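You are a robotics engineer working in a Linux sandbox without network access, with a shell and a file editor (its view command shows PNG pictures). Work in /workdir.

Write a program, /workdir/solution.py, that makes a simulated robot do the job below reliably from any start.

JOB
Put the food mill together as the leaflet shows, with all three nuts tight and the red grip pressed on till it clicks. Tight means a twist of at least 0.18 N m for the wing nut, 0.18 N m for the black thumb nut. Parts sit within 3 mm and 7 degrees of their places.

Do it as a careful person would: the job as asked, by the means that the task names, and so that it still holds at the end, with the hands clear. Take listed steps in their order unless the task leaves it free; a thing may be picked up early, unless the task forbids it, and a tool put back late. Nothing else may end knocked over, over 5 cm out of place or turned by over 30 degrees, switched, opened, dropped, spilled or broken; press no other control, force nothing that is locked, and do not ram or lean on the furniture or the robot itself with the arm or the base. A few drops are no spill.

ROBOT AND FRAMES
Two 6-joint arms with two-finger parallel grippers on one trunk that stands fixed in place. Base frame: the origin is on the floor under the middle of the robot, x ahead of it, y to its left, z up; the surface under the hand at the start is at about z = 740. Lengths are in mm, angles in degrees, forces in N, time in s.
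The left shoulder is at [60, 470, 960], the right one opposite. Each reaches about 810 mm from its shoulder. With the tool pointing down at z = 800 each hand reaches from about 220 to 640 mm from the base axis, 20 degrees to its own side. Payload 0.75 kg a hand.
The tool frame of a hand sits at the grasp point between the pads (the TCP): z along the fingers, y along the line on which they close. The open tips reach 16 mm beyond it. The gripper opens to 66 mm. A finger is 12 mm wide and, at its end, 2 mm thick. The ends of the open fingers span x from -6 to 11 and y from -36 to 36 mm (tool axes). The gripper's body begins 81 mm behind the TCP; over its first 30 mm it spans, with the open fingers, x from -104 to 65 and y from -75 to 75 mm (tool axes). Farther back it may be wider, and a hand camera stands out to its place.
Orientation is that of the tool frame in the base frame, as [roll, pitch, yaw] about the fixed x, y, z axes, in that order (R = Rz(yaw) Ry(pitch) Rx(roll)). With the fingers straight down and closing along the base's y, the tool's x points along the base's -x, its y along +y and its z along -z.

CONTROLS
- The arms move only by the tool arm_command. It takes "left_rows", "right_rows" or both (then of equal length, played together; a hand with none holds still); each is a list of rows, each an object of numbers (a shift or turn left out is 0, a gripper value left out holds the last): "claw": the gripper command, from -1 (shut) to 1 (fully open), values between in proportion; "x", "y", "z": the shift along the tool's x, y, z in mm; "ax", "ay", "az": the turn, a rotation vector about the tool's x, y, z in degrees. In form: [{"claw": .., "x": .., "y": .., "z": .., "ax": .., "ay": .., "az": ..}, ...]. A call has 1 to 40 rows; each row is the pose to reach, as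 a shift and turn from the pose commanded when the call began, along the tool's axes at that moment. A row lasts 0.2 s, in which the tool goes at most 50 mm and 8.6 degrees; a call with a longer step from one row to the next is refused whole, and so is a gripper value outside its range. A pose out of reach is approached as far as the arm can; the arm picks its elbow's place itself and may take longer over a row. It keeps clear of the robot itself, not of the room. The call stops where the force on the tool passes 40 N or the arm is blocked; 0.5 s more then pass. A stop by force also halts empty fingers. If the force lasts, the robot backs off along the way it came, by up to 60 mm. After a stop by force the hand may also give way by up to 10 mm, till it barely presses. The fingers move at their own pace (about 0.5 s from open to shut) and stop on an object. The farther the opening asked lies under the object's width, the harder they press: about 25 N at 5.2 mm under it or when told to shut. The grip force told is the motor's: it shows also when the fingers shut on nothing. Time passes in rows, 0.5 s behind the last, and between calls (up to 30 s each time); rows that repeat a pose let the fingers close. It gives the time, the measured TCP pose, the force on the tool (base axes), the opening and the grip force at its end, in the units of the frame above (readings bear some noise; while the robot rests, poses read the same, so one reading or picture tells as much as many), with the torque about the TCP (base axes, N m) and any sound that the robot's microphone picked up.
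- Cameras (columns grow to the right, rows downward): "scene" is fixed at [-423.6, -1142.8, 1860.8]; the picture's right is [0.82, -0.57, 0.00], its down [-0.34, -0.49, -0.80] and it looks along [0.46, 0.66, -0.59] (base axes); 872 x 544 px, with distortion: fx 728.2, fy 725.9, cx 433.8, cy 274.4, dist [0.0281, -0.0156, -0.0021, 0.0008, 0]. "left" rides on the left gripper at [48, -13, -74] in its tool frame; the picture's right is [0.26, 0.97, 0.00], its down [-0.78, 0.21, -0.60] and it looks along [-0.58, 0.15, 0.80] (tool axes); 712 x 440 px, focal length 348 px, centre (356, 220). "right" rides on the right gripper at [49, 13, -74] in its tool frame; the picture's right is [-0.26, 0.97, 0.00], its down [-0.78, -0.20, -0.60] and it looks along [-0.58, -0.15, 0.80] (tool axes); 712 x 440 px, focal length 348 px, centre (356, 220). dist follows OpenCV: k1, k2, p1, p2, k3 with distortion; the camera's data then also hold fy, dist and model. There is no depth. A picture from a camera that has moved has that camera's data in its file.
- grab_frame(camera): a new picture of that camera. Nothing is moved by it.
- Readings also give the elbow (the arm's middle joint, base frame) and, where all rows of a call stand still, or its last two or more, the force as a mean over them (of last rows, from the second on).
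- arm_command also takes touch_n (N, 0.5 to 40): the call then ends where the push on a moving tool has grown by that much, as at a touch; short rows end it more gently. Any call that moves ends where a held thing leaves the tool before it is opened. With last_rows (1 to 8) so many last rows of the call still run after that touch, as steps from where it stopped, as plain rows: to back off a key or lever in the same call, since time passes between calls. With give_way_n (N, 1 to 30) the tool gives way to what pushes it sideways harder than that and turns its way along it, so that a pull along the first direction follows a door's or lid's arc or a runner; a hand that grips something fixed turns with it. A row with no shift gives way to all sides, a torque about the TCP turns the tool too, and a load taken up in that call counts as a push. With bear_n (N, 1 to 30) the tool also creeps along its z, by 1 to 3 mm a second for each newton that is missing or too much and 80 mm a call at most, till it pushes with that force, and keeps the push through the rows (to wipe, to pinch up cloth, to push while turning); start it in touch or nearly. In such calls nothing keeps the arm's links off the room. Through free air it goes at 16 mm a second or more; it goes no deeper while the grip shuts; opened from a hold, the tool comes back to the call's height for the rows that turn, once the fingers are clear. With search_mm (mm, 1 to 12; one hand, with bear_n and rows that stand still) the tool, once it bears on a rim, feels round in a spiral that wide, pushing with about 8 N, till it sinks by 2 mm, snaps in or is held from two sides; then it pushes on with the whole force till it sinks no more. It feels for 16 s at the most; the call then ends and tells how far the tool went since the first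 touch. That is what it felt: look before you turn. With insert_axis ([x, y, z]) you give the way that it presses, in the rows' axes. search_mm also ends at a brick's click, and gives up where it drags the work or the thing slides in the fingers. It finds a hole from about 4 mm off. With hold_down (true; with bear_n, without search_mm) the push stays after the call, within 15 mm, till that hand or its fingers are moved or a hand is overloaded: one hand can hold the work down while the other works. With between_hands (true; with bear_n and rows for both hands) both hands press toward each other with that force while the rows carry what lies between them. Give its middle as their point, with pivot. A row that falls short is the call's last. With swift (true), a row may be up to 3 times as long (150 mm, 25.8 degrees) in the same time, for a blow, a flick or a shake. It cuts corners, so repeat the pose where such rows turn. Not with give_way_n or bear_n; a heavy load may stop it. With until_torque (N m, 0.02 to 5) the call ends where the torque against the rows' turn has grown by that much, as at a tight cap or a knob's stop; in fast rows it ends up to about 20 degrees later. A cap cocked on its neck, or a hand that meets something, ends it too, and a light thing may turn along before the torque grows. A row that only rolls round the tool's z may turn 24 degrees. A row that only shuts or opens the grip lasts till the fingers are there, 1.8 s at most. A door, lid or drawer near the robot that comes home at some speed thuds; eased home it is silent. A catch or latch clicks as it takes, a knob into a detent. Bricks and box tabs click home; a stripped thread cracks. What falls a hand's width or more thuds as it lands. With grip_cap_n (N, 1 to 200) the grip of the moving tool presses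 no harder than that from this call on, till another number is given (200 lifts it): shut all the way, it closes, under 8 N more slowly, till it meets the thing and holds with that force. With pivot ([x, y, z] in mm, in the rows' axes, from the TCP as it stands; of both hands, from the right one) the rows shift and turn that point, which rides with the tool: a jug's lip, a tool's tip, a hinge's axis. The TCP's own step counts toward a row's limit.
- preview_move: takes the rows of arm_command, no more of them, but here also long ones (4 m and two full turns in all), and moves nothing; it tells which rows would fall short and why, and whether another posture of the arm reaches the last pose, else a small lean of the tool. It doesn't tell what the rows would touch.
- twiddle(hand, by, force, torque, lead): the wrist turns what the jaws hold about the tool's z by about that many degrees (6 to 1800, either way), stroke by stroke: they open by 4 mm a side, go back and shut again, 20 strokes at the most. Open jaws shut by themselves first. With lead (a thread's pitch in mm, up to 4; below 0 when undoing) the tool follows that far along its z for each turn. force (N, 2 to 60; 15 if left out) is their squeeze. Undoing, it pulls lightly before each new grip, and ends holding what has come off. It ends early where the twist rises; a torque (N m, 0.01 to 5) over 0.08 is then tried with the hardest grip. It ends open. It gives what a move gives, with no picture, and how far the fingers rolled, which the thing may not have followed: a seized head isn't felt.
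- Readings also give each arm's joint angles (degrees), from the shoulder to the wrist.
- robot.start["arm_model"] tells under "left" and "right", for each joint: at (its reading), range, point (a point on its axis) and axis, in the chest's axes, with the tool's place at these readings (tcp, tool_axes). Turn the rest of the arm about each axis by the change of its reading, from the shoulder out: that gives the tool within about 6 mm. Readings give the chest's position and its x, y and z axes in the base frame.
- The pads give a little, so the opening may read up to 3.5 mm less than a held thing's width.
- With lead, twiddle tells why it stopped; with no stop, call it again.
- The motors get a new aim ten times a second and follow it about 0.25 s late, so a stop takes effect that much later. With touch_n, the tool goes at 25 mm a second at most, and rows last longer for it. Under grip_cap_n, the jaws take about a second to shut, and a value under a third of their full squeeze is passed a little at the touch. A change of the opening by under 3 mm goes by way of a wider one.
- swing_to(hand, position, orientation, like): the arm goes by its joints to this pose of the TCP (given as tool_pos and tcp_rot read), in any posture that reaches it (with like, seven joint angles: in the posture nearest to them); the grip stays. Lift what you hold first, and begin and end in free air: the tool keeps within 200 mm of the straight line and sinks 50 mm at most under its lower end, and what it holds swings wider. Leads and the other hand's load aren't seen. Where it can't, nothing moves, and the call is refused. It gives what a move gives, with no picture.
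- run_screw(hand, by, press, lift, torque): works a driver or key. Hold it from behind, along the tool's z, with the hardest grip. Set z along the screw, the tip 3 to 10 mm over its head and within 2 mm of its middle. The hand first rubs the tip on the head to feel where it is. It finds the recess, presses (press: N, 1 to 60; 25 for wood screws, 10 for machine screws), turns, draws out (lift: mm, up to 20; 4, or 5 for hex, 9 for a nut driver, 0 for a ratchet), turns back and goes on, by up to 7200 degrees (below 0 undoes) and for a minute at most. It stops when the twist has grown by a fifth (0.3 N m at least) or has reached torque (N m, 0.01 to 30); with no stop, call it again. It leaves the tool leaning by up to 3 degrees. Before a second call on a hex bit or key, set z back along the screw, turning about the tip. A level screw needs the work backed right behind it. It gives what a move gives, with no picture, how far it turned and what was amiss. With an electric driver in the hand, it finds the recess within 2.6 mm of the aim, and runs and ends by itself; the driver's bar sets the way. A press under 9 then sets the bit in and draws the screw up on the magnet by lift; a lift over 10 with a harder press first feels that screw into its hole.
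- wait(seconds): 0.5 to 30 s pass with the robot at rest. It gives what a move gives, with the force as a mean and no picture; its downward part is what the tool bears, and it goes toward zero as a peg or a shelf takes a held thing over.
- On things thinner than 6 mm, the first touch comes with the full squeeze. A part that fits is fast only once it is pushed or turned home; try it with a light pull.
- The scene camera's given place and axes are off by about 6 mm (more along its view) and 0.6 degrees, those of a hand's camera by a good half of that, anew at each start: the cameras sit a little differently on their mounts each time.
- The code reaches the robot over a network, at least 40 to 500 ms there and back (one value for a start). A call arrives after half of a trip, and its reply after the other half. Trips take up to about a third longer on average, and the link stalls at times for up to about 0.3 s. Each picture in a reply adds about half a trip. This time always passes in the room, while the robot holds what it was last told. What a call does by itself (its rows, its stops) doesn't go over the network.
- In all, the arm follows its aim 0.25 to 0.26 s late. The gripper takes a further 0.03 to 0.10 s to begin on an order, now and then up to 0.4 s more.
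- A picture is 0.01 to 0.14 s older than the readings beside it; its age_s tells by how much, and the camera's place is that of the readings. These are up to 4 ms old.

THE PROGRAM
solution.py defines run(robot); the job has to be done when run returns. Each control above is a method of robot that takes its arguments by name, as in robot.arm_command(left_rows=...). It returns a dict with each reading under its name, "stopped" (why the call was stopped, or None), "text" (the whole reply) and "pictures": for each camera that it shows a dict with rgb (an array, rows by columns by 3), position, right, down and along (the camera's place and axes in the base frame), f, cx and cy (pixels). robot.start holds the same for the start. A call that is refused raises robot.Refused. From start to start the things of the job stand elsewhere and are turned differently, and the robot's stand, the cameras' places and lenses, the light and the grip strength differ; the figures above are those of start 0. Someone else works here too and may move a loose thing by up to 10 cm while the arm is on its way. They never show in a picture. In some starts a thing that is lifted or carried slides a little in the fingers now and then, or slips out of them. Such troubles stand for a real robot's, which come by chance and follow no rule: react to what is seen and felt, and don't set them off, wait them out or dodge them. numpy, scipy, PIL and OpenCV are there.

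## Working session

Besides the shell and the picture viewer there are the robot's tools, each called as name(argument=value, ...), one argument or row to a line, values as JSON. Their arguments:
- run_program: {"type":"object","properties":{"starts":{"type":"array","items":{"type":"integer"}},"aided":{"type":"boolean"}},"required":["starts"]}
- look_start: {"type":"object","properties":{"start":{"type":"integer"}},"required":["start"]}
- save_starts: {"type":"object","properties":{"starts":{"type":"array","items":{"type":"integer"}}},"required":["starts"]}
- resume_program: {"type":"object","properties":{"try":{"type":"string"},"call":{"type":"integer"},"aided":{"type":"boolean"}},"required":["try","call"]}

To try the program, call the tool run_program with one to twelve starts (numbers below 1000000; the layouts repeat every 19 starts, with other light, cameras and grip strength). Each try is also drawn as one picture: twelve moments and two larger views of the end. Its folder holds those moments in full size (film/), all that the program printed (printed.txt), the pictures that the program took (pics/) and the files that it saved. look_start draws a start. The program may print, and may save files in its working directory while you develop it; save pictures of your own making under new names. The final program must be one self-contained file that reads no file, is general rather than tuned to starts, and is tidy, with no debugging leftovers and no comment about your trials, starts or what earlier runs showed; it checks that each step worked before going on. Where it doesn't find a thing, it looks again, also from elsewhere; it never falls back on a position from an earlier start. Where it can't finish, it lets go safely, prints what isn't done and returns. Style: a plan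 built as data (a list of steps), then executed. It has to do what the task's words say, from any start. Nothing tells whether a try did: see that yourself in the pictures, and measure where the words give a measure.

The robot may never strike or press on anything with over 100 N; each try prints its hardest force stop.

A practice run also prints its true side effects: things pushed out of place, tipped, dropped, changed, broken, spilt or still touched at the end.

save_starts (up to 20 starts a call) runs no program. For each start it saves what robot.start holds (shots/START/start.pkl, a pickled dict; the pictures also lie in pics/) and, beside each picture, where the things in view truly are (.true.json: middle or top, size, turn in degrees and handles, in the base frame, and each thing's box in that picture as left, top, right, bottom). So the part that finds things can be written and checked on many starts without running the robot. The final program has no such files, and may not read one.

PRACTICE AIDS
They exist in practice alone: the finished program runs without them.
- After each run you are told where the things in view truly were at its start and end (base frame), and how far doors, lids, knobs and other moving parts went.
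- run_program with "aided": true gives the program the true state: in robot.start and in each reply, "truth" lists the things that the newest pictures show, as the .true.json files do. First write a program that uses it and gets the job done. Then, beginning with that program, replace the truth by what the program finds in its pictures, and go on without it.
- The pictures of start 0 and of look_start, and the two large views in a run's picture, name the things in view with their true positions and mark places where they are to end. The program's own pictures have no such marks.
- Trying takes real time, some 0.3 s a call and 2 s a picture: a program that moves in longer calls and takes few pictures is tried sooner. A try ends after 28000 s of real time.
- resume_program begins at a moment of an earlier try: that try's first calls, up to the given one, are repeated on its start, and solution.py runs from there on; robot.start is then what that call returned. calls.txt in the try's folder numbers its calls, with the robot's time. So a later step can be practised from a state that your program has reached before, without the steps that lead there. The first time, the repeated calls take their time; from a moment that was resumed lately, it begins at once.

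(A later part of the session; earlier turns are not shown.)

```bash
cd /workdir; cat src/a_geometry.py src/b_shapes.py
```

```text
"""Puts the food mill together.

The parts are found by fitting their outlines to the pictures of the two hand cameras. The same
fits calibrate the arms, whose readings are some degrees off. PLAN, at the end, lists the steps.
"""
from collections import namedtuple
from dataclasses import dataclass
from functools import cached_property

import cv2
import numpy as np
from scipy.spatial import ConvexHull
from scipy.spatial.transform import Rotation

TABLE_Z = 740.0
SIDES = {"left": 1, "right": -1}
X, Y, Z = np.eye(3)


class Trouble(Exception):
    """A step, or one attempt at it, did not work."""


# ---------------------------------------------------------------- poses (4 x 4 matrices; mm)

def unit(v):
    return v / np.maximum(np.linalg.norm(v, axis=-1, keepdims=True), 1e-12)


def rotation(vector):
    return cv2.Rodrigues(np.asarray(vector, float))[0]


def rotation_vector(matrix):
    return Rotation.from_matrix(matrix[:3, :3]).as_rotvec()


def frame(place=(0, 0, 0), axes=None):
    pose = np.eye(4)
    pose[:3, 3] = place
    if axes is not None:
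        pose[:3, :3] = axes
    return pose


def shift(x=0.0, y=0.0, z=0.0):
    return frame((x, y, z))


def turn(axis, degrees):
    return frame(axes=rotation(axis * np.radians(degrees)))


def inverse(pose):
    return frame(-pose[:3, :3].T @ pose[:3, 3], pose[:3, :3].T)


def apply(pose, points):
    return np.asarray(points, float) @ pose[:3, :3].T + pose[:3, 3]


def nudged(pose, step):
    """The pose shifted by step[:3] and turned about its own origin by step[3:] (outer axes)."""
    return frame(pose[:3, 3] + step[:3], rotation(step[3:]) @ pose[:3, :3])


def difference(pose, start):
    return np.r_[pose[:3, 3] - start[:3, 3], rotation_vector(pose[:3, :3] @ start[:3, :3].T)]


def lever(arm):
    """Carries a small shift and turn over to a point that lies `arm` farther on."""
    matrix = np.eye(6)
    matrix[:3, 3:] = np.cross(arm, np.eye(3))
    return matrix


def spread(mm, degrees):
    return np.r_[np.broadcast_to(mm, 3), np.radians(np.broadcast_to(degrees, 3))]


def angle_between(a, b):
    return np.degrees(np.arccos(np.clip(unit(a) @ unit(b), -1, 1)))


def tilt(pose):
    return angle_between(pose[:3, 2], Z)


def heading(vector):
    return np.degrees(np.arctan2(vector[1], vector[0]))


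def wrapped(degrees, period=360):
    return (degrees + period / 2) % period - period / 2


def levelled(pose):
    """The pose stood upright by the shortest turn."""
    axis = unit(np.cross(pose[:3, 2], Z) + 1e-9 * X)
    return nudged(pose, np.r_[0, 0, 0, axis * np.radians(tilt(pose))])


DOWN = turn(Y, 180)


def pointing(yaw, pitch=0.0):
    """Tool axes: fingers down, then leaning by pitch towards yaw, with the camera behind them."""
    return turn(Z, yaw) @ turn(Y, -pitch) @ DOWN


# ---------------------------------------------------------------- the arms' kinematics

ELBOW_OFFSET, UPPER_ARM, FOREARM, HAND = 59.55, 300.0, 300.0, 199.8
JOINT_RANGE = np.radians([[-170, 170], [-100, 67], [24, 172], [-170, 170], [12, 121], [-171, 171]])


def shoulder(side):
    return np.array([60.0, 470.0 * side, 960.0])


def forward(side, q):
    """The tool's pose, and a point on and the axis of each joint."""
    links = ((0, 0, 0), (0, 0, 0), (ELBOW_OFFSET, 0, UPPER_ARM), (0, 0, 0), (0, 0, FOREARM), (0, 0, 0))
    place, axes, points, directions = shoulder(side), np.eye(3), [], []
    for link, axis, angle in zip(links, (-side * Z, Y, Y, -side * Z, Y, -side * Z), q):
        place = place + axes @ link
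        points.append(place)
        directions.append(axes @ axis)
        axes = axes @ rotation(axis * angle)
    return frame(place + HAND * axes[:, 2], axes), np.array(points), np.array(directions)


def backward(side, tool):
    """Joint angles for a pose of the tool (elbow up), or for the nearest that the arm reaches."""
    wrist = tool[:3, 3] - HAND * tool[:3, 2] - shoulder(side)
    upper = np.hypot(ELBOW_OFFSET, UPPER_ARM)
    crook = np.arctan2(ELBOW_OFFSET, UPPER_ARM)
    bend = np.arccos(np.clip((wrist @ wrist - upper ** 2 - FOREARM ** 2) / (2 * upper * FOREARM), -1, 1))
    swing = np.arctan2(wrist[1], wrist[0])
    lean = (np.arctan2(np.hypot(*wrist[:2]), wrist[2])
            - np.arctan2(FOREARM * np.sin(bend), upper + FOREARM * np.cos(bend)))
    rest = (rotation(Z * swing) @ rotation(Y * (lean + bend))).T @ tool[:3, :3]
    return np.array([-side * swing, lean - crook, bend + crook, -side * np.arctan2(rest[1, 2], rest[0, 2]),
                     np.arccos(np.clip(rest[2, 2], -1, 1)), -side * np.arctan2(rest[2, 1], -rest[2, 0])])


def jacobian(place, points, directions):
    return np.vstack([np.cross(directions, place - points).T, directions.T])


def weight_torques(tool, points, directions):
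    """Roughly what the arm's own weight asks of each joint (N m)."""
    masses = ((2, 0.8, (points[1] + points[2]) / 2), (3, 0.8, (points[2] + points[4]) / 2),
              (6, 1.0, points[4] + 80 * tool[:3, 2]))
    return sum((np.arange(6) < upto) * -9.81e-3 * kg * jacobian(at, points, directions)[2] for upto, kg, at in masses)


# ---------------------------------------------------------------- shapes

def ring(radius, z, count=32, at=(0, 0)):
    angles = (np.arange(count) + 0.5) * 2 * np.pi / count
    radius *= 1 + np.pi ** 2 / (3 * count ** 2)
    return np.c_[at[0] + radius * np.cos(angles), at[1] + radius * np.sin(angles), np.full(count, float(z))]


def lathe(*profile, count=24, at=(0, 0)):
    return np.vstack([ring(radius, z, count, at) for radius, z in profile])


def prism(corners, low, high):
    return np.array([(x, y, z) for z in (low, high) for x, y in corners], float)


def block(x0, x1, y0, y1, z0, z1):
    return prism([(x0, y0), (x1, y0), (x1, y1), (x0, y1)], z0, z1)


def arc(x, y, radius, start, end, count):
    return [(x + radius * np.cos(a), y + radius * np.sin(a)) for a in np.radians(np.linspace(start, end, count))]


def rod(start, end, radius):
    start, end = np.array(start, float), np.array(end, float)
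    across = np.linalg.svd([end - start])[2][1:]
    rim = ring(radius, 0, 8)[:, :2] @ across
    return np.vstack([start + rim, end + rim])


def closed(points):
    return np.vstack([points, points[:1]])


Solid = namedtuple("Solid", "corners planes middle radius")


class Shape:
    """Convex solids, with points along their edges and along lines on their upper faces.

    `masses` hide and collide like the solids but have no edges worth fitting.
    """

    def __init__(self, solids=(), lines=(), masses=(), spacing=1.5):
        self.solids, edges = [], []
        for number, corners in enumerate([*solids, *masses]):
            hull = ConvexHull(corners)
            planes, middle = hull.equations, corners.mean(0)
            distinct = np.unique(planes.round(4) + 0.0, axis=0, return_index=True)[1]
            self.solids.append(Solid(corners, planes[distinct], middle, np.linalg.norm(corners - middle, axis=1).max()))
            for face, neighbours in enumerate(hull.neighbors):
                for corner, other in enumerate(neighbours):
                    if other > face and planes[face, :3] @ planes[other, :3] < 0.9999:
                        ends = corners[np.delete(hull.simplices[face], corner)]
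                        edges.append([*ends.ravel(), *planes[face, :3], *planes[other, :3], number < len(solids)])
        edges += [[*a, *b, *Z, *Z, 2] for line in lines for a, b in zip(line[:-1], line[1:])]
        edges = np.array(edges, float)
        counts = np.ceil(np.linalg.norm(edges[:, 3:6] - edges[:, :3], axis=1) / spacing).astype(int)
        rows = np.repeat(edges, counts, axis=0)
        steps = (rows[:, 3:6] - rows[:, :3]) / np.repeat(counts, counts)[:, None]
        points = rows[:, :3] + steps * (np.concatenate([np.arange(n) for n in counts]) + 0.5)[:, None]
        self.cloud = points[np.unique(np.round(points / (2 * spacing)), axis=0, return_index=True)[1]]
        self.corners = np.vstack([solid.corners for solid in self.solids])
        self.middle = (self.corners.min(0) + self.corners.max(0)) / 2
        self.radius = np.linalg.norm(self.corners - self.middle, axis=1).max()
        drawn = rows[:, 12] > 0
        self.points, self.steps, self.faces = points[drawn], steps[drawn], (rows[drawn, 6:9], rows[drawn, 9:12])
        self.sharp = ((self.faces[0] * self.faces[1]).sum(1) < 0.8) | (rows[drawn, 12] == 2)

    def hides(self, points, eye, margin):
        """Which of the points the shape, grown by margin, hides from the eye."""
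        rays = eye - points
        lengths = (rays * rays).sum(1)
        hidden = np.zeros(len(points), bool)

        def passing(middle, radius):
            along = np.clip(((middle - points) * rays).sum(1) / lengths, 0, 1)
            return np.linalg.norm(points + along[:, None] * rays - middle, axis=1) < radius + max(margin, 0)

        if not passing(self.middle, self.radius).any():
            return hidden
        for solid in self.solids:
            near = np.flatnonzero(~hidden & passing(solid.middle, solid.radius))
            if len(near):
                slope = rays[near] @ solid.planes[:, :3].T + 1e-9
                cut = (margin - points[near] @ solid.planes[:, :3].T - solid.planes[:, 3]) / slope
                hidden[near] = np.where(slope < 0, cut, 0).max(1).clip(0) < np.where(slope > 0, cut, 1).min(1).clip(None, 1)
        return hidden

    def visible(self, eye):
        """The edge points that show from the eye."""
        front, back = (((eye - self.points) * face).sum(1) > 0 for face in self.faces)
        shown = np.flatnonzero((front != back) | (front & self.sharp))
        return shown[~self.hides(self.points[shown], eye, -0.25)]

    def gap(self, points, most):
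        """How near the points come to the shape; `most` if they stay farther off."""
        points = points[np.linalg.norm(points - self.middle, axis=1) < self.radius + most]
        for solid in self.solids if len(points) else ():
            near = points[np.linalg.norm(points - solid.middle, axis=1) < solid.radius + max(most, 0)]
            if len(near):
                most = min(most, (near @ solid.planes[:, :3].T + solid.planes[:, 3]).max(1).min())
        return most


LEDGE_Z, RIM_Z, STUD_Y, STUD_TOP = 44.0, 112.0, 106.0, 132.0
BOARD_TOP, CRANK_ARM = 9.0, 68.0


def hopper_shape():
    """Its origin is on the table under its axis; x runs along the handle."""
    solids, masses = [block(117, 173.5, -10.3, 10.3, 99, 110)], [block(95, 117, -7, 7, 102, 107)]
    for s in (-1, 1):
        solids += [block(-12.6, 12.6, s * 97.5, s * 118, 108.8, RIM_Z),
                   lathe((2.8, RIM_Z), (2.8, STUD_TOP - 0.8), (2.1, STUD_TOP), count=16, at=(0, s * STUD_Y))]
    for way in np.array([(1, 1), (1, -1), (-1, 1), (-1, -1)]):
        solids.append(lathe((6.7, 0), (6.7, 8.7), count=16, at=85 * way))
        masses += [rod((*way * 85, 9), (*way * 80, 58), 3), rod((*way * 80, 58), (*way * 58, 86), 3)]
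    wall = ((94, RIM_Z - 0.5), (97.5, RIM_Z - 0.5), (52.3, 48), (55, 42))
    masses += [np.array([(r * np.cos(a), r * np.sin(a), z) for a in np.radians([k, k + 15]) for r, z in wall])
               for k in range(0, 360, 15)]
    lines = [ring(98, RIM_Z, 128), ring(93.3, RIM_Z, 128), ring(51.3, LEDGE_Z, 64), ring(44.8, LEDGE_Z, 64)]
    return Shape(solids, [closed(line) for line in lines], masses, spacing=2.5)


def paddle_shape():
    rim = np.c_[arc(0, 0, 46.2, 0, 302, 49), np.linspace(1, 20.5, 49)]
    inner = rim * (0.27, 0.27, 1)
    blade = [np.vstack([piece - (0, 0, drop) for piece in (rim[k:k + 5], inner[k:k + 5]) for drop in (0.7, 2.2)])
             for k in range(0, 48, 4)]
    return Shape([lathe((12, 0), (12, 22.3)), lathe((5.8, 22.3), (5.8, 77)), block(-3.9, 3.9, -3.9, 3.9, 77, 90),
                  lathe((2.8, 90), (2.8, 101.2), (2, 102), count=16)], [np.vstack([inner[0], rim, inner[-1]])], blade)


def wing_nut_shape():
    wing = ((7.4, 0.8), (14.9, 7.2), (16, 9.6), (15.2, 16.3), (9.2, 16.8), (5.1, 8.8))
    wings = [np.array([(s * x, y, z) for x, z in wing for y in (-1.85, 1.85)]) for s in (-1, 1)]
    return Shape([lathe((6.8, 0), (7, 8.3))] + wings, [closed(ring(3.3, 8.3, 16))], spacing=1)


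def leaflet_shape():
    """Its origin is the middle of its lower edge; it leans back along x."""
    sheet = apply(turn(Y, 26), block(0, 2, -210, 210, 0, 295))
    return Shape([sheet], masses=[np.vstack([sheet * (1, 0.7, 0.95) + (2, 0, 0), block(8, 193, -147, 147, 0, 2)])], spacing=8)


def finger_shape(side):
    """One finger of a shut hand, in the tool frame."""
    def section(z, x0, x1, y0, y1):
        return [(x, side * y, z) for x in (x0, x1) for y in (y0, y1)]

    tip, middle = section(16, -2.5, 7.6, 0.4, 1.4), section(-16, -13.5, 14, 2.2, 14.8)
    knee, root = section(-36, -20.4, 18, 3.2, 23), section(-62, -27, 27, 3, 27)
    return Shape([np.array(tip + middle)], masses=[np.array(middle + knee), np.array(knee + root + section(-48, -27, 27, 3, 27))],
                 spacing=1.5)


SHAPES = {
    "board": Shape([prism(arc(91.5, 141.5, 13.5, 0, 90, 5) + arc(-91.5, 141.5, 13.5, 90, 180, 5)
                          + arc(-91.5, -141.5, 13.5, 180, 270, 5) + arc(91.5, -141.5, 13.5, 270, 360, 5), 0, BOARD_TOP)],
                   spacing=5),
    "leaflet": leaflet_shape(),
    "hopper": hopper_shape(),
    "disc": Shape([lathe((50.1, 0), (50.1, 3.2), count=64), lathe((6.9, 3.2), (6.9, 18.2), (5.9, 19.2))]),
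    "paddle": paddle_shape(),
    "sleeve": Shape([lathe((10.8, 0), (10.8, 42), count=32)], [closed(ring(6.5, 42))]),
    "bar": Shape([block(-118.2, 118.2, -11.1, 11.1, 0, 7.8)],
                 [closed(ring(6.5, 7.8))] + [closed(ring(3.5, 7.8, 16, (x, 0))) for x in (-STUD_Y, STUD_Y)]),
    "wing nut": wing_nut_shape(),
    "crank": Shape([block(-9.9, 9.9, -9.9, 9.9, 0, 14.2), prism([(9.9, 7.8), (9.9, -7.8)] + arc(69, 0, 7.8, -90, 90, 9), 0, 8.3),
                    lathe((3.85, 8.3), (3.85, 23.4), (2.9, 24.4), count=16, at=(CRANK_ARM, 0))],
                   [closed(block(-4.35, 4.35, -4.35, 4.35, 0, 14.2)[4:])]),
    "thumb nut": Shape([lathe((12.9, 0), (12.2, 14.5), (8.6, 16.9), count=32)]),
    "grip": Shape([lathe((9.5, 0), (9.5, 16.8)), lathe((9.5, 16.8), (13.3, 23.6), (13.6, 31), (8.9, 38.2), count=32)]),
}
FINGERS = {side: finger_shape(side) for side in (-1, 1)}
PALM = Shape(masses=[block(-27, 27, -76, 76, -125, -81), block(-27, 27, -40, 40, -200, -125), block(-105, -27, -26, 26, -165, -81),
                     block(27, 66, -26, 26, -110, -62)], spacing=5)


def fingers(tool, opening):
    return [(FINGERS[side], tool @ shift(y=side * opening / 2)) for side in (-1, 1)]
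```

```bash
cd /workdir; cat src/c_vision.py src/e_survey.py
```

```text
# ---------------------------------------------------------------- pictures

Outline = namedtuple("Outline", "points pixels normals lengths")


def sampled(image, pixels):
    pixels = pixels.astype(np.float32)
    return cv2.remap(image, pixels[..., 0], pixels[..., 1], cv2.INTER_LINEAR, borderMode=cv2.BORDER_REPLICATE)


def grown(mask, pixels):
    kernel = cv2.getStructuringElement(cv2.MORPH_ELLIPSE, (2 * abs(pixels) + 1,) * 2)
    return (cv2.dilate if pixels > 0 else cv2.erode)(mask.astype(np.uint8), kernel) > 0


class View:
    """A picture of a hand camera, with the arm's readings at that moment."""

    def __init__(self, picture, arm):
        self.rgb, self.arm, self.joints, self.opening = picture["rgb"], arm, arm.joints(), arm.opening
        self.focal, self.centre = picture["f"], np.array([picture["cx"], picture["cy"]]) - 0.5
        if "dist" in picture:
            old, new = (np.array([[self.focal, 0, self.centre[0]], [0, fy, self.centre[1]], Z])
                        for fy in (picture.get("fy", self.focal), self.focal))
            self.rgb = cv2.undistort(self.rgb, old, np.array(picture["dist"], float), None, new)
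        light = np.log(cv2.GaussianBlur(self.rgb.astype(np.float32), (0, 0), 0.6) + 25)
        colours = np.dstack([light.mean(2), light[..., 0] - light[..., 2], light[..., ::2].mean(2) - light[..., 1]])
        self.warmth = cv2.GaussianBlur(colours[..., 1], (0, 0), 0.8)
        self.redness = np.clip((light[..., 0] - light[..., 1] - 0.5) * 4, 0, 1)
        self.slopes = [cv2.Sobel(colours, -1, *order, scale=1 / 8) for order in ((1, 0), (0, 1))]
        self.slack = np.zeros(6)
        self.edge_maps = {}
        self.place()

    @cached_property
    def grounds(self):
        """Where the picture shows bare wood, and where a blue board (the floor is blue too, but dark)."""
        red, _, blue = cv2.split(cv2.GaussianBlur(self.rgb.astype(np.float32), (0, 0), 1) + 25)
        wood = (self.warmth > 0.33) & (self.redness == 0)
        bright = np.median(red[wood]) if wood.any() else 255
        return grown(wood, -1), grown((self.warmth < -0.22) & (blue > 0.6 * bright), -2)

    @cached_property
    def borders(self):
        wood, board = self.grounds
        return cv2.GaussianBlur(np.float32(grown(wood, 4) & grown(board, 5)), (0, 0), 2)

    def place(self):
        """Takes over the arm's newest calibration."""
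        self.tool = nudged(self.arm.tool_at(self.joints), self.slack)
        self.camera = self.tool @ self.arm.mount()
        self.eye = self.camera[:3, 3]
        self.masked = grown(self.silhouette(fingers(self.tool, self.opening)), 5)

    def project(self, points):
        local = (points - self.eye) @ self.camera[:3, :3]
        return local[..., :2] / np.maximum(local[..., 2:], 2) * self.focal + self.centre

    def on_plane(self, pixels, z):
        """Where the rays through these pixels meet the level plane at z."""
        flat = (np.asarray(pixels, float) - self.centre) / self.focal
        rays = flat @ self.camera[:3, :2].T + self.camera[:3, 2]
        return self.eye + rays * (z - self.eye[2]) / np.minimum(rays[..., 2:], -1e-3)

    def silhouette(self, things):
        mask = np.zeros(self.rgb.shape[:2], np.uint8)
        for shape, pose in things:
            for solid in shape.solids:
                pixels = self.project(apply(pose, solid.corners)).clip(-8000, 8000)
                cv2.fillConvexPoly(mask, cv2.convexHull(np.rint(pixels * 4).astype(np.int32)), 1, shift=2)
        return mask > 0

    def shows(self, points, past_fingers=True):
        pixels = np.rint(self.project(points)).astype(int)
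        shown = ((pixels > 2) & (pixels < np.array(self.rgb.shape[1::-1]) - 3)).all(-1)
        shown &= (points - self.eye) @ self.camera[:3, 2] > 15
        if past_fingers:
            shown[shown] = ~self.masked[pixels[shown][:, 1], pixels[shown][:, 0]]
        return shown

    def outline(self, shape, pose, others=(), in_hand=False):
        """The edges of a shape that this picture should show."""
        index = shape.visible(apply(inverse(pose), self.eye))
        index = index[self.shows(apply(pose, shape.points[index]), not in_hand)]
        points = apply(pose, shape.points[index])
        for other, place in others:
            if len(index):
                back = inverse(place)
                free = ~other.hides(apply(back, points), apply(back, self.eye), 0.5)
                index, points = index[free], points[free]
        pixels = self.project(points)
        along = self.project(points + shape.steps[index] @ pose[:3, :3].T) - pixels
        return Outline(points, pixels, unit(along)[:, ::-1] * (1, -1), np.linalg.norm(along, axis=1))

    def seek_border(self, outline, reach):
        """For each outline point: how far along its normal a board borders on wood, and how clearly."""
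        steps = np.arange(-2.5 * reach, 2.5 * reach, 1.5)
        clear = sampled(self.borders, outline.pixels[:, None] + steps[:, None] * outline.normals[:, None])
        best = (clear * np.exp(-steps ** 2 / (2 * reach ** 2))).argmax(1)
        return steps[best], clear[np.arange(len(best)), best]

    def seek_edge(self, outline, reach):
        """For each outline point: how far along its normal the best edge lies, and how clear that is."""
        steps = np.linspace(-1, 1, 2 * int(np.ceil(5 * min(reach, 10) + 2)) + 1) * (2.5 * reach + 1)
        normals = outline.normals[:, None]
        dx, dy = (sampled(slope, outline.pixels[:, None] + steps[:, None] * normals) for slope in self.slopes)
        across = np.linalg.norm(dx * normals[..., :1] + dy * normals[..., 1:], axis=-1)
        lengthwise = np.linalg.norm(dx * normals[..., 1:] - dy * normals[..., :1], axis=-1)
        strength = np.maximum(across - lengthwise, 0)[:, 1:-1] ** 2
        across = cv2.GaussianBlur(across, (5, 1), 0.9)
        before, here, after = across[:, :-2], across[:, 1:-1], across[:, 2:]
        clear = ((here >= before) & (here > after)) * strength / (strength + (0.025 + 0.005 * reach) ** 2)
        best = (clear * np.exp(-steps[1:-1] ** 2 / (2 * reach ** 2))).argmax(1)
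        at = np.arange(len(best)), best
        fine = (before[at] - after[at]) / np.minimum(before[at] - 2 * here[at] + after[at], -1e-9) / 2
        return steps[best + 1] + fine.clip(-1, 1) * (steps[1] - steps[0]), clear[at]

    def measure(self, outline, origin, reach, by_colour=False):
        """Normal equations for a small move of the outline about origin, with its length and matched length."""
        if len(outline.points) < 3:
            return np.zeros((6, 6)), np.zeros(6), np.zeros(2)
        miss, clear = (self.seek_border if by_colour else self.seek_edge)(outline, reach)
        weight = clear * np.minimum(outline.lengths, 6) / (3 * reach ** 2) / (1 + (miss / (0.6 * reach)) ** 2) ** 2
        local = (outline.points - self.eye) @ self.camera[:3, :3]
        slope = np.c_[outline.normals, -(outline.normals * local[:, :2]).sum(1) / local[:, 2]]
        slope = slope * self.focal / local[:, 2:] @ self.camera[:3, :3].T
        slope = np.hstack([slope, np.cross(outline.points - origin, slope)])
        matched = outline.lengths @ (clear * np.exp(-(miss / 1.2) ** 4))
        return slope.T @ (slope * weight[:, None]), slope.T @ (weight * miss), np.array([outline.lengths.sum(), matched])

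    def edge_map(self, blur):
        """Edge strength by direction, spread by some pixels: for trying many poses quickly."""
        if blur not in self.edge_maps:
            dx, dy = self.slopes
            maps = []
            for angle in np.arange(8) * np.pi / 8:
                c, s = np.float32([np.cos(angle), np.sin(angle)])
                strength = np.maximum(np.linalg.norm(dx * c + dy * s, axis=2) - 1.3 * np.linalg.norm(dx * s - dy * c, axis=2), 0) ** 2
                strength = cv2.dilate(strength / (strength + 0.04 ** 2) * ~self.masked, np.ones((blur | 1,) * 2, np.uint8))
                maps.append(np.uint8(255 * cv2.GaussianBlur(strength, (0, 0), blur / 2.5)))
            self.edge_maps[blur] = np.array(maps)
        return self.edge_maps[blur]

    def support(self, outline, shifts, blur):
        """For each shift of the outline: how long it shows, and how much of that lies on edges."""
        every = slice(None, None, len(outline.points) // 150 + 1)
        points = outline.points[every] + shifts[:, None]
        bins = np.rint(np.arctan2(outline.normals[every, 1], outline.normals[every, 0]) / (np.pi / 8)).astype(int) % 8
        pixels = np.rint(self.project(points)).astype(int).clip(0, np.array(self.rgb.shape[1::-1]) - 1)
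        lengths = self.shows(points) * outline.lengths[every] * every.step
        return np.c_[lengths.sum(1), (self.edge_map(blur)[bins, pixels[..., 1], pixels[..., 0]] * lengths).sum(1) / 255]


def share(tally):
    """The part of an outline that was found; little is made of a short one."""
    return tally[..., 1] / (tally[..., 0] + 30)


def align(views, shape, pose, doubt, reaches, others=()):
    """Fits one shape to the pictures, starting from pose and held to it by doubt."""
    start, tally = pose, np.zeros(2)
    for reach in reaches:
        normal = np.diag(doubt ** -2.0)
        pull, tally = -normal @ difference(pose, start), np.zeros(2)
        for view in views:
            matrix, vector, counts = view.measure(view.outline(shape, pose, others), pose[:3, 3], reach)
            normal, pull, tally = normal + matrix, pull + vector, tally + counts
        pose = nudged(pose, np.linalg.solve(normal, pull))
    return pose, tally


def grid(half, step, heights=(0,)):
    line = np.arange(-(half // step), half // step + 1) * step
    return np.array([(x, y, z) for x in line for y in line for z in heights], float)


def scan(views, shape, poses, shifts, blur, keep, others=()):
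    """The most promising of these poses, each at its best shift."""
    found = []
    for pose in poses:
        scores = share(sum(view.support(view.outline(shape, pose, others, in_hand=True), shifts, blur) for view in views))
        found.append((scores.max(), frame(shifts[scores.argmax()]) @ pose))
    return [pose for _, pose in sorted(found, key=lambda entry: -entry[0])[:keep]]


# ---------------------------------------------------------------- calibration

@dataclass(eq=False)
class Thing:
    name: str
    kind: str
    pose: np.ndarray = None      # in the base frame; None while it is not found or is in a hand
    fitted: bool = False

    @property
    def shape(self):
        return SHAPES[self.kind]


VIEW_DOUBT = spread(0.3, 0.07)
STANDING_DOUBT = spread((100, 100, 0.1), (0.03, 0.03, 30))


def calibrate(arms, views, things, reaches, by_colour=False):
    """Fits the arms' errors and the poses of things that stand on the table to all views at once.

    Returns how well each thing was matched.
    """
    doubts = [ARM_DOUBT] * len(arms) + [STANDING_DOUBT] * len(things) + [VIEW_DOUBT] * len(views)
    ends = np.cumsum([len(doubt) for doubt in doubts])
    slots = {owner: slice(end - len(doubt), end) for owner, doubt, end in zip([*arms, *things, *views], doubts, ends)}
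    weights = np.concatenate(doubts) ** -2.0
    for reach in reaches:
        offsets = ([arm.errors for arm in arms] + [difference(thing.pose, stood(thing.pose)) for thing in things]
                   + [view.slack for view in views])
        normal, pull = np.diag(weights), -weights * np.concatenate(offsets)
        tallies = {thing: np.zeros(2) for thing in things}
        for view in views:
            hand, tool = fingers(view.tool, view.opening), view.tool[:3, 3]
            targets = [(None, *finger, [other]) for finger, other in zip(hand, hand[::-1])]
            targets += [(thing, thing.shape, thing.pose, scenery(things, but=[thing])) for thing in things]
            for thing, shape, pose, cover in targets:
                outline, middle = view.outline(shape, pose, cover, in_hand=thing is None), apply(pose, shape.middle)
                rows = np.zeros((6, len(weights)))
                rows[:, slots[view.arm]][:, -6:] = -lever(middle - view.eye) @ np.kron(np.eye(2), view.tool[:3, :3])
                if thing is None:
                    matrix, vector, _ = view.measure(outline, middle, min(reach, 12))
                else:
                    matrix, vector, counts = view.measure(outline, middle, reach, by_colour)
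                    tallies[thing] += counts
                    rows[:, slots[thing]] = lever(middle - pose[:3, 3])
                    rows[:, slots[view]] = -lever(middle - tool)
                    rows[:, slots[view.arm]] -= lever(middle - tool) @ view.arm.tool_slopes(view.joints)
                blur = np.linalg.inv(np.eye(6) + matrix * np.r_[[0.12] * 3, [0.15 / shape.radius] * 3] ** 2)
                normal += rows.T @ blur @ matrix @ rows
                pull += rows.T @ blur @ vector
        change = np.linalg.solve(normal, pull)
        for arm in arms:
            arm.errors = arm.errors + change[slots[arm]]
        for thing in things:
            thing.pose = nudged(thing.pose, change[slots[thing]])
        for view in views:
            view.slack = view.slack + change[slots[view]]
            view.place()
    return {thing: share(tally) for thing, tally in tallies.items()}


def stood(pose, z=TABLE_Z):
    return frame((*pose[:2, 3], z)) @ turn(Z, heading(pose[:3, 0]))


def scenery(things, but=()):
    return [(thing.shape, thing.pose) for thing in things if thing.pose is not None and thing not in but]


# ---------------------------------------------------------------- finding things

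CELL = 4.0
CELLS = np.stack(np.meshgrid(np.arange(180, 900, CELL), np.arange(-660, 660, CELL), indexing="ij"), -1)


def from_above(view, image, z):
    """An image of this view laid out over the CELLS at height z; zero where it doesn't show them."""
    points = np.dstack([CELLS, np.full(CELLS.shape[:2], z)])
    return sampled(np.float32(image), view.project(points)) * view.shows(points)


def guess_board(views, side):
    """The place on this side where a board covers most blue and least wood."""
    votes = sum(from_above(view, 1.0 * view.grounds[1] - 0.5 * view.grounds[0], TABLE_Z + BOARD_TOP) for view in views)
    offsets, found = np.mgrid[-50:51, -50:51].transpose(1, 2, 0) * CELL, []
    for yaw in range(0, 180, 6):
        inside = (abs(offsets @ turn(Z, yaw)[:2, :2]) < (105, 155)).all(-1)
        scores = cv2.filter2D(votes, -1, np.float32(inside), borderType=cv2.BORDER_CONSTANT) * (CELLS[..., 1] * side > 0)
        found.append((scores.max(), yaw, *CELLS.reshape(-1, 2)[scores.argmax()]))
    _, yaw, x, y = max(found)
    return frame((x, y, TABLE_Z)) @ turn(Z, yaw)


RIM = Shape(lines=[closed(ring(radius, RIM_Z, 64)) for radius in (93.3, 98)], masses=[lathe((20, 50), (20, 60))], spacing=5)
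ON_TABLE = spread((20, 20, 0.7), (0.15, 0.15, 10))


def find_hopper(views, near, half):
    """The rim gives its place, the red handle its heading."""
    pose, = scan(views, RIM, [frame((*near, TABLE_Z))], grid(half, 4), 5, 1)
    handle = np.linspace((125, 0, 108), (165, 0, 108), 5)
    handles = np.array([apply(pose @ turn(Z, yaw), handle) for yaw in range(0, 360, 2)])
    red = sum((sampled(view.redness, view.project(handles)) * view.shows(handles)).sum(1) for view in views)
    best = heading(np.exp(2 * (red - red.max())) @ (handles[:, 0] - pose[:3, 3]))
    return align(views, SHAPES["hopper"], pose @ turn(Z, best), ON_TABLE, (8, 6, 4, 3, 2, 1.5))


def find_leaflet(views, others):
    poses = [frame((700, 0, TABLE_Z)) @ turn(Z, yaw) for yaw in range(-15, 16, 3)]
    shifts = grid(300, 8)
    found = scan(views, SHAPES["leaflet"], poses, shifts[abs(shifts[:, 0]) < 150], 7, 3, others)
    return max((align(views, SHAPES["leaflet"], pose, ON_TABLE, (8, 5, 3, 2), others) for pose in found), key=lambda fit: fit[1][1])


def clutter(views, boards, others):
    """Over the CELLS: how well the views agree that something lies there, how red it is, and whether any shows it."""
    total = np.zeros((3, *CELLS.shape[:2]))
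    for view in views:
        wood, blue = view.grounds
        if wood.sum() < 500:
            continue
        on_board, level = view.silhouette(boards), np.median(view.warmth[wood])
        odd = np.where(on_board, view.warmth > level - 0.95, view.warmth < level - 0.35) | (view.redness > 0.5)
        seen = ~grown(view.silhouette(others), 3) & (grown(on_board, -2) | ~grown(on_board, 2))
        nearness = 1e7 / ((np.dstack([CELLS, np.full(CELLS.shape[:2], TABLE_Z)]) - view.eye) ** 2).sum(-1) ** 1.5
        total += [from_above(view, image * seen, TABLE_Z + 13) * nearness for image in (odd, view.redness, 1)]
    return total[0] / (total[2] + 0.02), total[1] / (total[2] + 0.02), total[2] > 0.05
```

```bash
cd /workdir; cat src/d_arm.py dev/load.py dev/off.py dev/record.py dev/layouts.py
```

```text
# ---------------------------------------------------------------- one arm

FULL_OPENING = 66.0
ARM_DOUBT = np.r_[np.radians([2, 1.5, 1.5, 4, 4, 2]), np.radians([0, 0.08, 0.15, 0.2, 0.2, 0]) + 1e-6,
                  spread(12, 0.12), spread(3, 0.35)]


class Link:
    """The robot and its newest readings."""

    def __init__(self, robot):
        self.robot, self.reading = robot, robot.start

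    def call(self, control, **arguments):
        try:
            reply = getattr(self.robot, control)(**arguments)
        except self.robot.Refused as refusal:
            raise Trouble(f"{control} was refused: {refusal}") from None
        if "left_tool_pos" in reply:
            self.reading = reply
        return reply


def slackness(side, joints):
    """How far each joint's aim lies from the joint at rest, and how much farther it must lead to move it."""
    load = weight_torques(*forward(side, joints))
    return (np.radians(load * [0, -0.135, -0.115, -0.4, -0.4, 0]),
            np.radians([0.135, 0.2 + 0.075 * abs(load[1]), 0.33, 0.18, 0.22, 0.125]))


def between(start, end, count):
    step = difference(end, start)
    return [nudged(start, step * k / count) for k in range(1, count + 1)]


class Arm:
    """An arm as it truly stands: its readings, put right by the errors that the World has learnt.

    errors: the joints' offsets and their sag, the stand's shift and turn, the camera's shift and turn.
    """

    def __init__(self, link, name):
        self.link, self.name, self.side = link, name, SIDES[name]
        self.errors = np.zeros(len(ARM_DOUBT))
        self.aim = self.joints()
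        camera = link.reading["pictures"][name]
        axes = Rotation.from_matrix(np.array([camera["right"], camera["down"], camera["along"]]).T).as_matrix()
        self.given_mount = inverse(self.read_pose()) @ frame(camera["position"], axes)

    def read(self, what):
        return np.array(self.link.reading[f"{self.name}_{what}"], float)

    @property
    def opening(self):
        return float(self.read("opening"))

    def read_pose(self):
        return frame(self.read("tool_pos"), Rotation.from_euler("xyz", self.read("tcp_rot"), degrees=True).as_matrix())

    def joints(self):
        return backward(self.side, self.read_pose())

    def stand(self):
        return frame(shoulder(self.side) + self.errors[12:15], rotation(self.errors[15:18])) @ frame(-shoulder(self.side))

    def bent(self, joints):
        return self.errors[:6] + self.errors[6:12] * weight_torques(*forward(self.side, joints))

    def tool_at(self, joints):
        return self.stand() @ forward(self.side, joints + self.bent(joints))[0]

    def tool(self):
        return self.tool_at(self.joints())

    def tool_slopes(self, joints):
        tool, points, directions = forward(self.side, joints + self.bent(joints))
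        slopes = jacobian(tool[:3, 3], points, directions)
        return np.hstack([slopes, slopes * weight_torques(tool, points, directions),
                          lever(tool[:3, 3] - shoulder(self.side)), np.zeros((6, 6))])

    def mount(self):
        return nudged(self.given_mount, self.errors[18:])

    def bulk(self):
        tool = self.tool()
        return fingers(tool, self.opening) + [(PALM, tool)]

    def joints_for(self, tool):
        """The readings at which the tool truly has this pose."""
        true = backward(self.side, inverse(self.stand()) @ tool)
        return true - self.bent(true - self.errors[:6])

    def rows(self, aims, opening=None):
        back, rows = inverse(forward(self.side, self.aim)[0]), []
        for aim in aims:
            step = back @ forward(self.side, aim)[0]
            rows.append(dict(zip(("x", "y", "z", "ax", "ay", "az"), [*step[:3, 3].tolist(), *np.degrees(rotation_vector(step)).tolist()])))
            if opening is not None:
                rows[-1]["claw"] = float(np.clip(2 * opening / FULL_OPENING - 1, -1, 1))
        return rows

    def play(self, aims, opening=None, **options):
        """Sends the joints' aims, one a row. False if the arm did not get through them."""
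        for first in range(0, len(aims), 20):
            batch = aims[first:first + 20]
            reply = self.link.call("arm_command", **{f"{self.name}_rows": self.rows(batch, opening)}, **options)
            if reply["stopped"] or "approached as far" in reply["text"]:
                self.aim = self.joints()
                return False
            self.aim = batch[-1]
        return True

    def paced(self, aims, pace):
        """The way through these aims, cut into rows of at most `pace` mm."""
        cut = []
        for start, end in zip([self.aim] + aims, aims):
            tool, points, directions = forward(self.side, (start + end) / 2)
            speed = jacobian(tool[:3, 3], points, directions) @ (end - start)
            count = int(max(np.linalg.norm(speed[:3]) / pace, np.degrees(np.linalg.norm(speed[3:])) / min(6.5, pace))) + 1
            cut += list(np.linspace(start, end, count + 1)[1:])
        return cut

    def follow(self, path, pace=30.0, opening=None, **options):
        """Takes the joints along a path of readings, leading each by the lag that its friction causes."""
        start, aims, gone = self.joints(), [], np.zeros(6)
        sag, friction = slackness(self.side, start)
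        way = np.clip((self.aim - start - sag) / friction, -1, 1)
        for before, joints in zip([start] + path, path):
            step = joints - before
            gone = np.where(gone * step >= 0, gone + step, step)
            way = np.where(abs(gone) > 0.0008, np.sign(gone), way)
            sag, friction = slackness(self.side, joints)
            aims += [before + sag + way * friction] * (not aims) + [joints + sag + way * friction]
        return self.play(self.paced(aims, pace), opening, **options)

    def line(self, tool):
        start = self.tool()
        return [self.joints_for(pose) for pose in between(start, tool, int(np.abs(difference(tool, start) / spread(10, 3)).max()) + 1)]

    def glide(self, tool, pace=12.0, **options):
        return self.follow(self.line(tool), pace, **options)

    def settle(self, point, target, within=0.4, height=1.5, tries=14):
        """Brings a point of the tool to target. The wrist, which moves only in jerks, is left as it stands."""
        for _ in range(tries):
            joints, place = self.joints(), apply(self.tool(), point)
            miss, (sag, friction) = target - place, slackness(self.side, joints)
            if np.hypot(*miss[:2]) < within and abs(miss[2]) < height:
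                return True
            slopes = jacobian(place, *forward(self.side, joints)[1:])[:3]
            used = [0, 1, 2] if abs(miss[2]) > 0.8 * height else [0, 2]
            step = np.zeros(6)
            step[used] = np.linalg.solve(slopes[:len(used), used], miss[:len(used)])
            way = np.sign(step) * (abs(step) * np.linalg.norm(slopes, axis=0) > 0.5 * within)
            lead = np.clip(way * (self.aim - joints - sag), 0.5 * friction, friction + 0.004)
            self.play([np.where(way, joints + sag + way * (lead + 0.7 * abs(step)), self.aim)])
        return False

    def relax(self):
        """Takes all push off the joints."""
        self.play([self.joints() + slackness(self.side, self.joints())[0]])

    def anchor(self):
        """Makes the commanded pose a known one. The hand has to be in free air."""
        self.aim = self.joints()
        self.link.call("swing_to", hand=self.name, position=self.read("tool_pos").tolist(),
                       orientation=self.read("tcp_rot").tolist(), like=self.read("joint angles").tolist())

    def set_fingers(self, opening, **options):
        self.play([self.aim] * 4, opening, **options)

    def look(self):
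        return View(self.link.call("grab_frame", camera=self.name)["pictures"][self.name], self)


import glob,sys
sys.path.insert(0,'/workdir/dev')
SRC=''.join(open(f).read() for f in sorted(glob.glob('/workdir/src/*.py')))
open('/tmp/mill.py','w').write(SRC); sys.path.insert(0,'/tmp')
from mill import *
import pickle
from sheet import sheet
np.set_printoptions(precision=2,suppress=True,linewidth=170)
def draw(v,items,scale=1,crop=None,gamma=1,others=(),in_hand=False,cloud=False):
    im=cv2.resize((255*(v.rgb/255.)**gamma).astype(np.uint8),None,fx=scale,fy=scale,interpolation=cv2.INTER_CUBIC)
    for i,(sh,p) in enumerate(items):
        u=v.project(apply(p,sh.cloud)) if cloud else v.outline(sh,p,items[:i]+items[i+1:]+list(others),in_hand).pixels
        for x,y in ((u+.5)*scale-.5).clip(-50,5000): cv2.circle(im,(int(x*4),int(y*4)),2,(0,255,0),-1,cv2.LINE_AA,2)
    return im if crop is None else im[crop[1]*scale:crop[3]*scale,crop[0]*scale:crop[2]*scale]
def eul(T): return Rotation.from_matrix(T[:3,:3]).as_euler('xyz',degrees=True)
from load import *
import time
KS=[1,2,3,4,5,6,7,8,9,10,11,12,13,14,17,18]
class FakeRobot: pass
def replay(k):
    st,out,tr=pickle.load(open(f'/workdir/data/survey{k}.pkl','rb'))
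    rb=FakeRobot(); rb.start=st; link=Link(rb); arms={h:Arm(link,h) for h in SIDES}; views=[]
    for h,pic,r in out: link.reading=r; views.append(View(pic,arms[h]))
    T=[]
    for t in tr:
        if not any(o['name']==t['name'] and np.linalg.norm(np.subtract(o['centre'],t['centre']))<3 for o in T): T.append(t)
    return arms,views,T
def cached(k):
    arms,views,T=replay(k); E,B,S=pickle.load(open(f'/tmp/cal{k}.pkl','rb'))[:3]
    for a,e in zip(arms.values(),E): a.errors=e
    for v,s in zip(views,S): v.slack=s; v.place()
    return arms,views,T,B
def par(fn,ks):
    import multiprocessing as mp
    cv2.setNumThreads(1)
    with mp.get_context('fork').Pool(2) as p: return p.map(fn,ks,1)
import sys,os; sys.path.insert(0,'/workdir/dev')
from exp import *
SURVEY=[(290,380,1060,-5,-5),(420,340,1050,-20,-5),(520,420,1020,-5,5),(440,440,1030,-95,0),(430,230,1030,-85,0),(430,130,1010,-35,15),(300,220,1010,-105,-5),(520,250,1000,-175,-8),
(330,300,935,65,20),(570,290,935,-30,20),(300,110,935,-70,10),(450,470,935,-130,20)]
def run(robot):
    link=CLink(robot); arms={h:Arm(link,h) for h in SIDES}; out=[]; tr=list(robot.start['truth'])
    for a in arms.values(): a.anchor(); go(a,frame((270,a.side*480,1080))@DOWN,pace=40)
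    for h,a in arms.items():
        for x,y,z,yaw,p in SURVEY:
            T=frame((x,y*a.side,z))@pointing(yaw*a.side,p)
            if not a.follow(list(np.linspace(a.joints(),a.joints_for(T),6)[1:]),pace=40): print('!!',link.reading['text'][:300])
            r=link.call('grab_frame',camera=h); tr+=r.get('truth',[])
            out.append((h,r['pictures'][h],{k:v for k,v in link.reading.items() if k not in('pictures','truth')}))
        go(a,frame((270,a.side*480,1080))@DOWN,pace=40)
    st=dict(robot.start); st['pictures']={h:{k:v for k,v in st['pictures'][h].items() if k!='rgb'} for h in SIDES}
    pickle.dump((st,out,tr),open('/workdir/data/survey%s.pkl'%os.getcwd().split('start')[-1],'wb'))
import json,glob,numpy as np
def layout(k):
    out=[]
    for f in sorted(glob.glob(f'/workdir/shots/{k}/pics/*.true.json')):
        d=json.load(open(f)); d=d if isinstance(d,list) else d.get('things',d)
        for t in d:
            if not any(o['name']==t['name'] and np.linalg.norm(np.subtract(o['centre'],t['centre']))<3 for o in out): out.append(t)
    return out
```

View /workdir/start0/pics/000_scene.png

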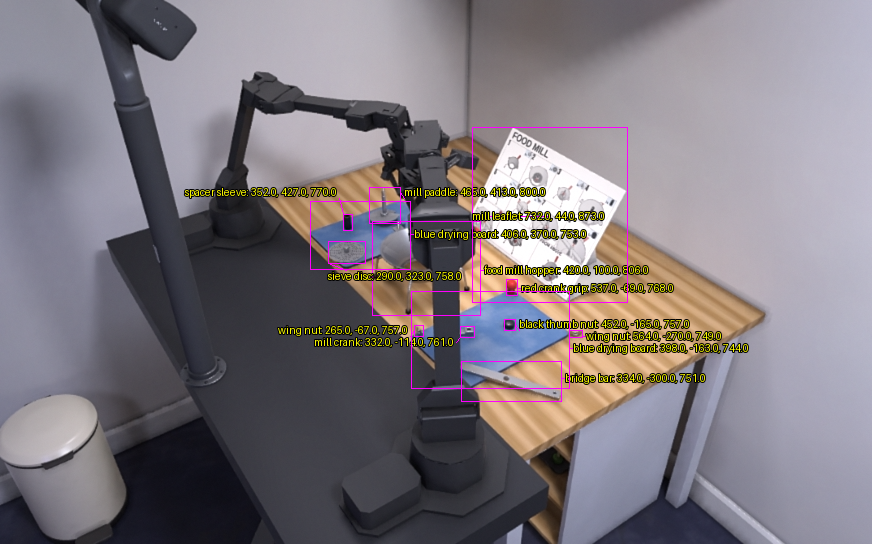

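```bash
cd /workdir; ls /tmp/*.py /tmp/*.pkl 2>/dev/null | head -60; ls data shots runs | head -120; cat dev/sheet.py; cat dev/exp.py | head -120
```

```text
/tmp/ba1.pkl
/tmp/ba2.pkl
/tmp/cal1.pkl
/tmp/cal10.pkl
/tmp/cal11.pkl
/tmp/cal12.pkl
/tmp/cal13.pkl
/tmp/cal14.pkl
/tmp/cal17.pkl
/tmp/cal18.pkl
/tmp/cal2.pkl
/tmp/cal3.pkl
/tmp/cal4.pkl
/tmp/cal5.pkl
/tmp/cal6.pkl
/tmp/cal7.pkl
/tmp/cal8.pkl
/tmp/cal9.pkl
/tmp/masks0.pkl
/tmp/mill.py
/tmp/s.py
/tmp/seed.pkl
/tmp/t.py
data:
survey1.pkl
survey10.pkl
survey11.pkl
survey12.pkl
survey13.pkl
survey14.pkl
survey17.pkl
survey18.pkl
survey2.pkl
survey3.pkl
survey4.pkl
survey5.pkl
survey6.pkl
survey7.pkl
survey8.pkl
survey9.pkl

runs:
002_start0
003_start0
004_start0
005_start0
006_start0
007_start0
008_start0
009_start0
010_start0
011_start0
011_start22
012_start0
013_start0
014_start0
015_start0
016_start0
017_start0
018_start0
019_start0
020_start0
021_start0
022_start0
023_start0
024_start5
024_start7
025_start1
025_start2
025_start4
025_start6
026_start10
026_start11
026_start12
026_start13
026_start14
026_start17
026_start18
026_start3
026_start5
026_start7
026_start8
026_start9

shots:
0
1
10
11
12
13
14
15
16
17
18
2
3
4
5
6
7
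8
9
import sys,pickle,cv2,numpy as np
def sheet(ims,cols,name,labels=None):
    h,w=ims[0].shape[:2]; rows=-(-len(ims)//cols); W=np.zeros((rows*h,cols*w,3),np.uint8)
    for i,im in enumerate(ims):
        im=np.ascontiguousarray(im).copy()
        if labels is not None: cv2.putText(im,str(labels[i]),(4,16),0,0.55,(0,255,0),2)
        W[i//cols*h:i//cols*h+im.shape[0],i%cols*w:i%cols*w+im.shape[1]]=im
    cv2.imwrite(name,W[:,:,::-1])
if __name__=='__main__':
    L=pickle.load(open(sys.argv[1],'rb')); idx=eval(sys.argv[2])
    sheet([L[i]['pic']['rgb'] for i in idx],int(sys.argv[3]) if len(sys.argv)>3 else 2,'/tmp/a.png',[f"{i} {L[i]['tag']}" for i in idx])
from load import *
import time
NAMES={'hopper':'hopper','disc':'disc','paddle':'paddle','sleeve':'sleeve','bar':'bar','crank':'crank','wing1':'wing nut','wing2':'wing nut','thumb':'thumb nut','grip':'grip','board1':'board','board2':'board'}
class Log:
    L=[]
class CLink(Link):
    n=0
    def call(self,c,**a):
        self.n+=1; r=Link.call(self,c,**a)
        if r.get('stopped') and c=='arm_command': print('   STOP',self.n,r['stopped'])
        return r
def setup(robot,state=None):
    link=CLink(robot)
    if state: link.n=pickle.load(open(state,'rb')).get('n',86)
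    if state: link.call('wait',seconds=.5)
    if 'pictures' not in link.reading or 'left' not in link.reading['pictures']:
        link.reading=dict(link.reading,pictures={h:link.call('grab_frame',camera=h)['pictures'][h] for h in SIDES})
    arms={h:Arm(link,h) for h in SIDES}
    W=World(list(arms.values()),NAMES)
    if state is None:
        E,C,P=pickle.load(open('/workdir/dev/cal0.pkl','rb'))
        for h in arms: arms[h].errors=E[h]
        W.covariance[:48,:48]=C*2
        cnt={}
        for a in arms.values(): a.anchor(); rep(a,'anchor')
        for n,p in P.items():
            k=n.rstrip('0123456789')
            if k in('wing','board'): cnt[k]=cnt.get(k,0)+1; k+=str(cnt[k])
            W.put(W[k],p,spread(.5,.3))
    else:
        S=pickle.load(open(state,'rb'))
        for h in arms: arms[h].errors,arms[h].aim=S['arms'][h]
        W.covariance=S['cov']
        for n,(p,h) in S['things'].items(): W[n].pose=p; W[n].arm=arms.get(h)
    return link,arms['left'],arms['right'],W
def save(W,name):
    pickle.dump(dict(n=W.arms[0].link.n,arms={a.name:(a.errors,a.aim) for a in W.arms},cov=W.covariance,things={n:(t.pose,t.arm and t.arm.name) for n,t in W.things.items()}),open(name,'wb'))
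    print('saved',name,'call',W.arms[0].link.n)
def go(arm,tool,z=960,**kw):
    q0=arm.joints(); q1=arm.joints_for(tool); t0=arm.tool()
    up=lambda t: arm.joints_for(shift(z=max(0,z-t[2,3]))@t)
    path=[]
    if t0[2,3]<z: path+=arm.line(shift(z=z-t0[2,3])@t0)
    a=path[-1] if path else q0
    path+=list(np.linspace(a,up(tool),12)[1:])
    if tool[2,3]<z: path+=[arm.joints_for(p) for p in between(shift(z=z-tool[2,3])@tool,tool,8)]
    if not arm.follow(path,**kw): print('!! go',arm.link.reading['text'][:400])
def yaw_for(arm,p): return heading(np.array(p)-shoulder(arm.side))
def rep(arm,tag=''):
    r=arm.link.reading; t=arm.tool()
    snd=[l for l in r['text'].split('\n') if any(w in l.lower() for w in('sound','click','heard','thud','crack'))]
    print(tag,'%.1f'%r['time'],t[:3,3],'tilt %.1f'%tilt(t@DOWN),'lag',forward(arm.side,arm.aim)[0][:3,3]-arm.read_pose()[:3,3],'F',arm.read('force'),'Tz',arm.read('wrist_torque')[2],'open',arm.opening,arm.read('grip_force'),r['stopped'],snd)
IMS=[]
def snap(arm,W,things=(),tag='',fit=True,reaches=(4,3,2,1.5,1.2)):
    v=arm.look(); th=[W[n] for n in things]
    if fit and th:
        s=W.update([v],th,reaches,own_fingers=True); print(tag,{t.name:round(float(x),2) for t,x in s.items()})
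    im=draw(v,[(t.shape,t.placed()) for t in th],1,None,.7,arm.bulk()[:2],True)
    cv2.putText(im,f'{len(IMS)} {tag}',(4,16),0,.55,(255,255,0),2); IMS.append(im)
    cv2.imwrite(f'snap{len(IMS)-1}.png',im[:,:,::-1])
    return v
def truth(link,name):
    return [(t['centre'],t['yaw'],t['tilt'],t['foot_top_z']) for t in link.reading.get('truth',[]) if name in t['name']]
def done(cols=3,f=.7,pick=None):
    if IMS: sheet([cv2.resize(i,None,fx=f,fy=f,interpolation=cv2.INTER_AREA) for i in (IMS if pick is None else [IMS[k] for k in pick])],cols,'/tmp/a.png')
def best_yaw(arm,pose,grasp,period,extra=0):
    c=[pose@turn(Z,a)@grasp for a in np.arange(0,360,period)]
    return min(c,key=lambda T:abs(wrapped(np.degrees(arm.joints_for(T)[5])-extra)))
def pick(arm,W,name,grasp,width,period=5,extra=0,look=True,lift=40):
    t=W[name]; T=best_yaw(arm,t.pose,grasp,period,extra); G=inverse(t.pose)@T
    arm.set_fingers(66)
    go(arm,T@shift(x=30,z=-60))
    if look:
        W.loosen(t,spread(1,1)); snap(arm,W,[name],name); arm.glide(T@shift(z=-35)); snap(arm,W,[name],name)
    T=t.pose@G
    arm.glide(T@shift(z=-25),opening=min(66,width+16)); arm.glide(T@shift(z=-2),pace=6); print('settle',arm.settle((0,0,0),T[:3,3],.5,1))
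    arm.set_fingers(0); rep(arm,'shut')
    rel=inverse(arm.tool())@t.pose; W.put(t,rel,spread(1,2),arm)
    ok=arm.glide(shift(z=lift)@arm.tool()); rep(arm,'lifted')
    if not ok:
        W.put(t,T@inverse(G),spread(4,3)); arm.set_fingers(66); arm.glide(T@shift(x=30,z=-60)); snap(arm,W,[name],'again',reaches=(20,15,10,8,6,4,3,2,1.5)); return pick(arm,W,name,grasp,width,period,extra,look,lift)
    snap(arm,W,[name],'held'); d=difference(t.pose,rel); print('in hand moved',d[:3],np.degrees(d[3:]),'rel',t.pose[:3,3],eul(t.pose@DOWN))
def carry(arm,W,name,seat,hover,period=5,extra=0,z=960):
    t=W[name]; T=best_yaw(arm,seat,inverse(t.pose),period,extra); seat=T@t.pose
    go(arm,shift(z=hover)@T,z=z); return seat
def sounds(arm): return [l for l in arm.link.reading['text'].split('\n') if any(w in l.lower() for w in('sound','heard','click'))]
def lower(arm,W,name,seat,z,step=3,push=8,arc=2):
    t=W[name]; out=[]
    q=arm.joints(); sag,fr=slackness(arm.side,q); arm.aim0=arm.aim
    aim=arm.aim.copy(); aim[1]=q[1]+sag[1]+fr[1]; z0=arm.read_pose()[2,3]; r=np.hypot(*(arm.tool()[:2,3]-shoulder(arm.side)[:2]))
    for k in range(1,30):
        if k<=arc: aim[1]+=step/r
        else: aim=backward(arm.side,shift(z=-step)@forward(arm.side,aim)[0])
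        arm.play([aim.copy()]); cur=t.placed(); ex=arm.read_pose()[2,3]-(z0-k*step)
        out.append('%s ex%.1f F%s%s'%(np.round(cur[:3,3]-seat[:3,3],1),ex,np.round(arm.read('force')),sounds(arm) or ''))
        if cur[2,3]-seat[2,3]<z or ex>push: break
    print('   '+'\n   '.join(out))
def release(arm,W,name,width,up=50):
    t=W[name]; p=t.placed(); arm.relax(); arm.set_fingers(width); W.put(t,p,spread(1,2)); arm.glide(arm.tool()@shift(z=-up)); arm.set_fingers(66)
def where(W,name):
    p=inverse(W['hopper'].pose)@W[name].placed(); print(name,'in hopper',p[:3,3],'tilt %.1f yaw %.1f'%(tilt(p),heading(p[:3,0])))
def roll(arm,deg,down=0,opening=None,step=22,pre=0,**kw):
    n=int(np.ceil(abs(deg)/step)); a0=forward(arm.side,arm.aim)[0]
    rows=[dict(az=0.)]*pre+[dict(az=float(deg*k/n),z=float(down*k/n)) for k in range(1,n+1)]
    if opening is not None: rows=[dict(r,claw=2*opening/66-1) for r in rows]
    r=arm.link.call('arm_command',**{arm.name+'_rows':rows},**kw)
    arm.aim=arm.joints() if r['stopped'] else backward(arm.side,a0@shift(z=down)@turn(Z,deg))
    return r
def extra(link):
    return [l for l in link.reading['text'].split('\n') if not l.startswith(('left','right','chest','time'))]
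```

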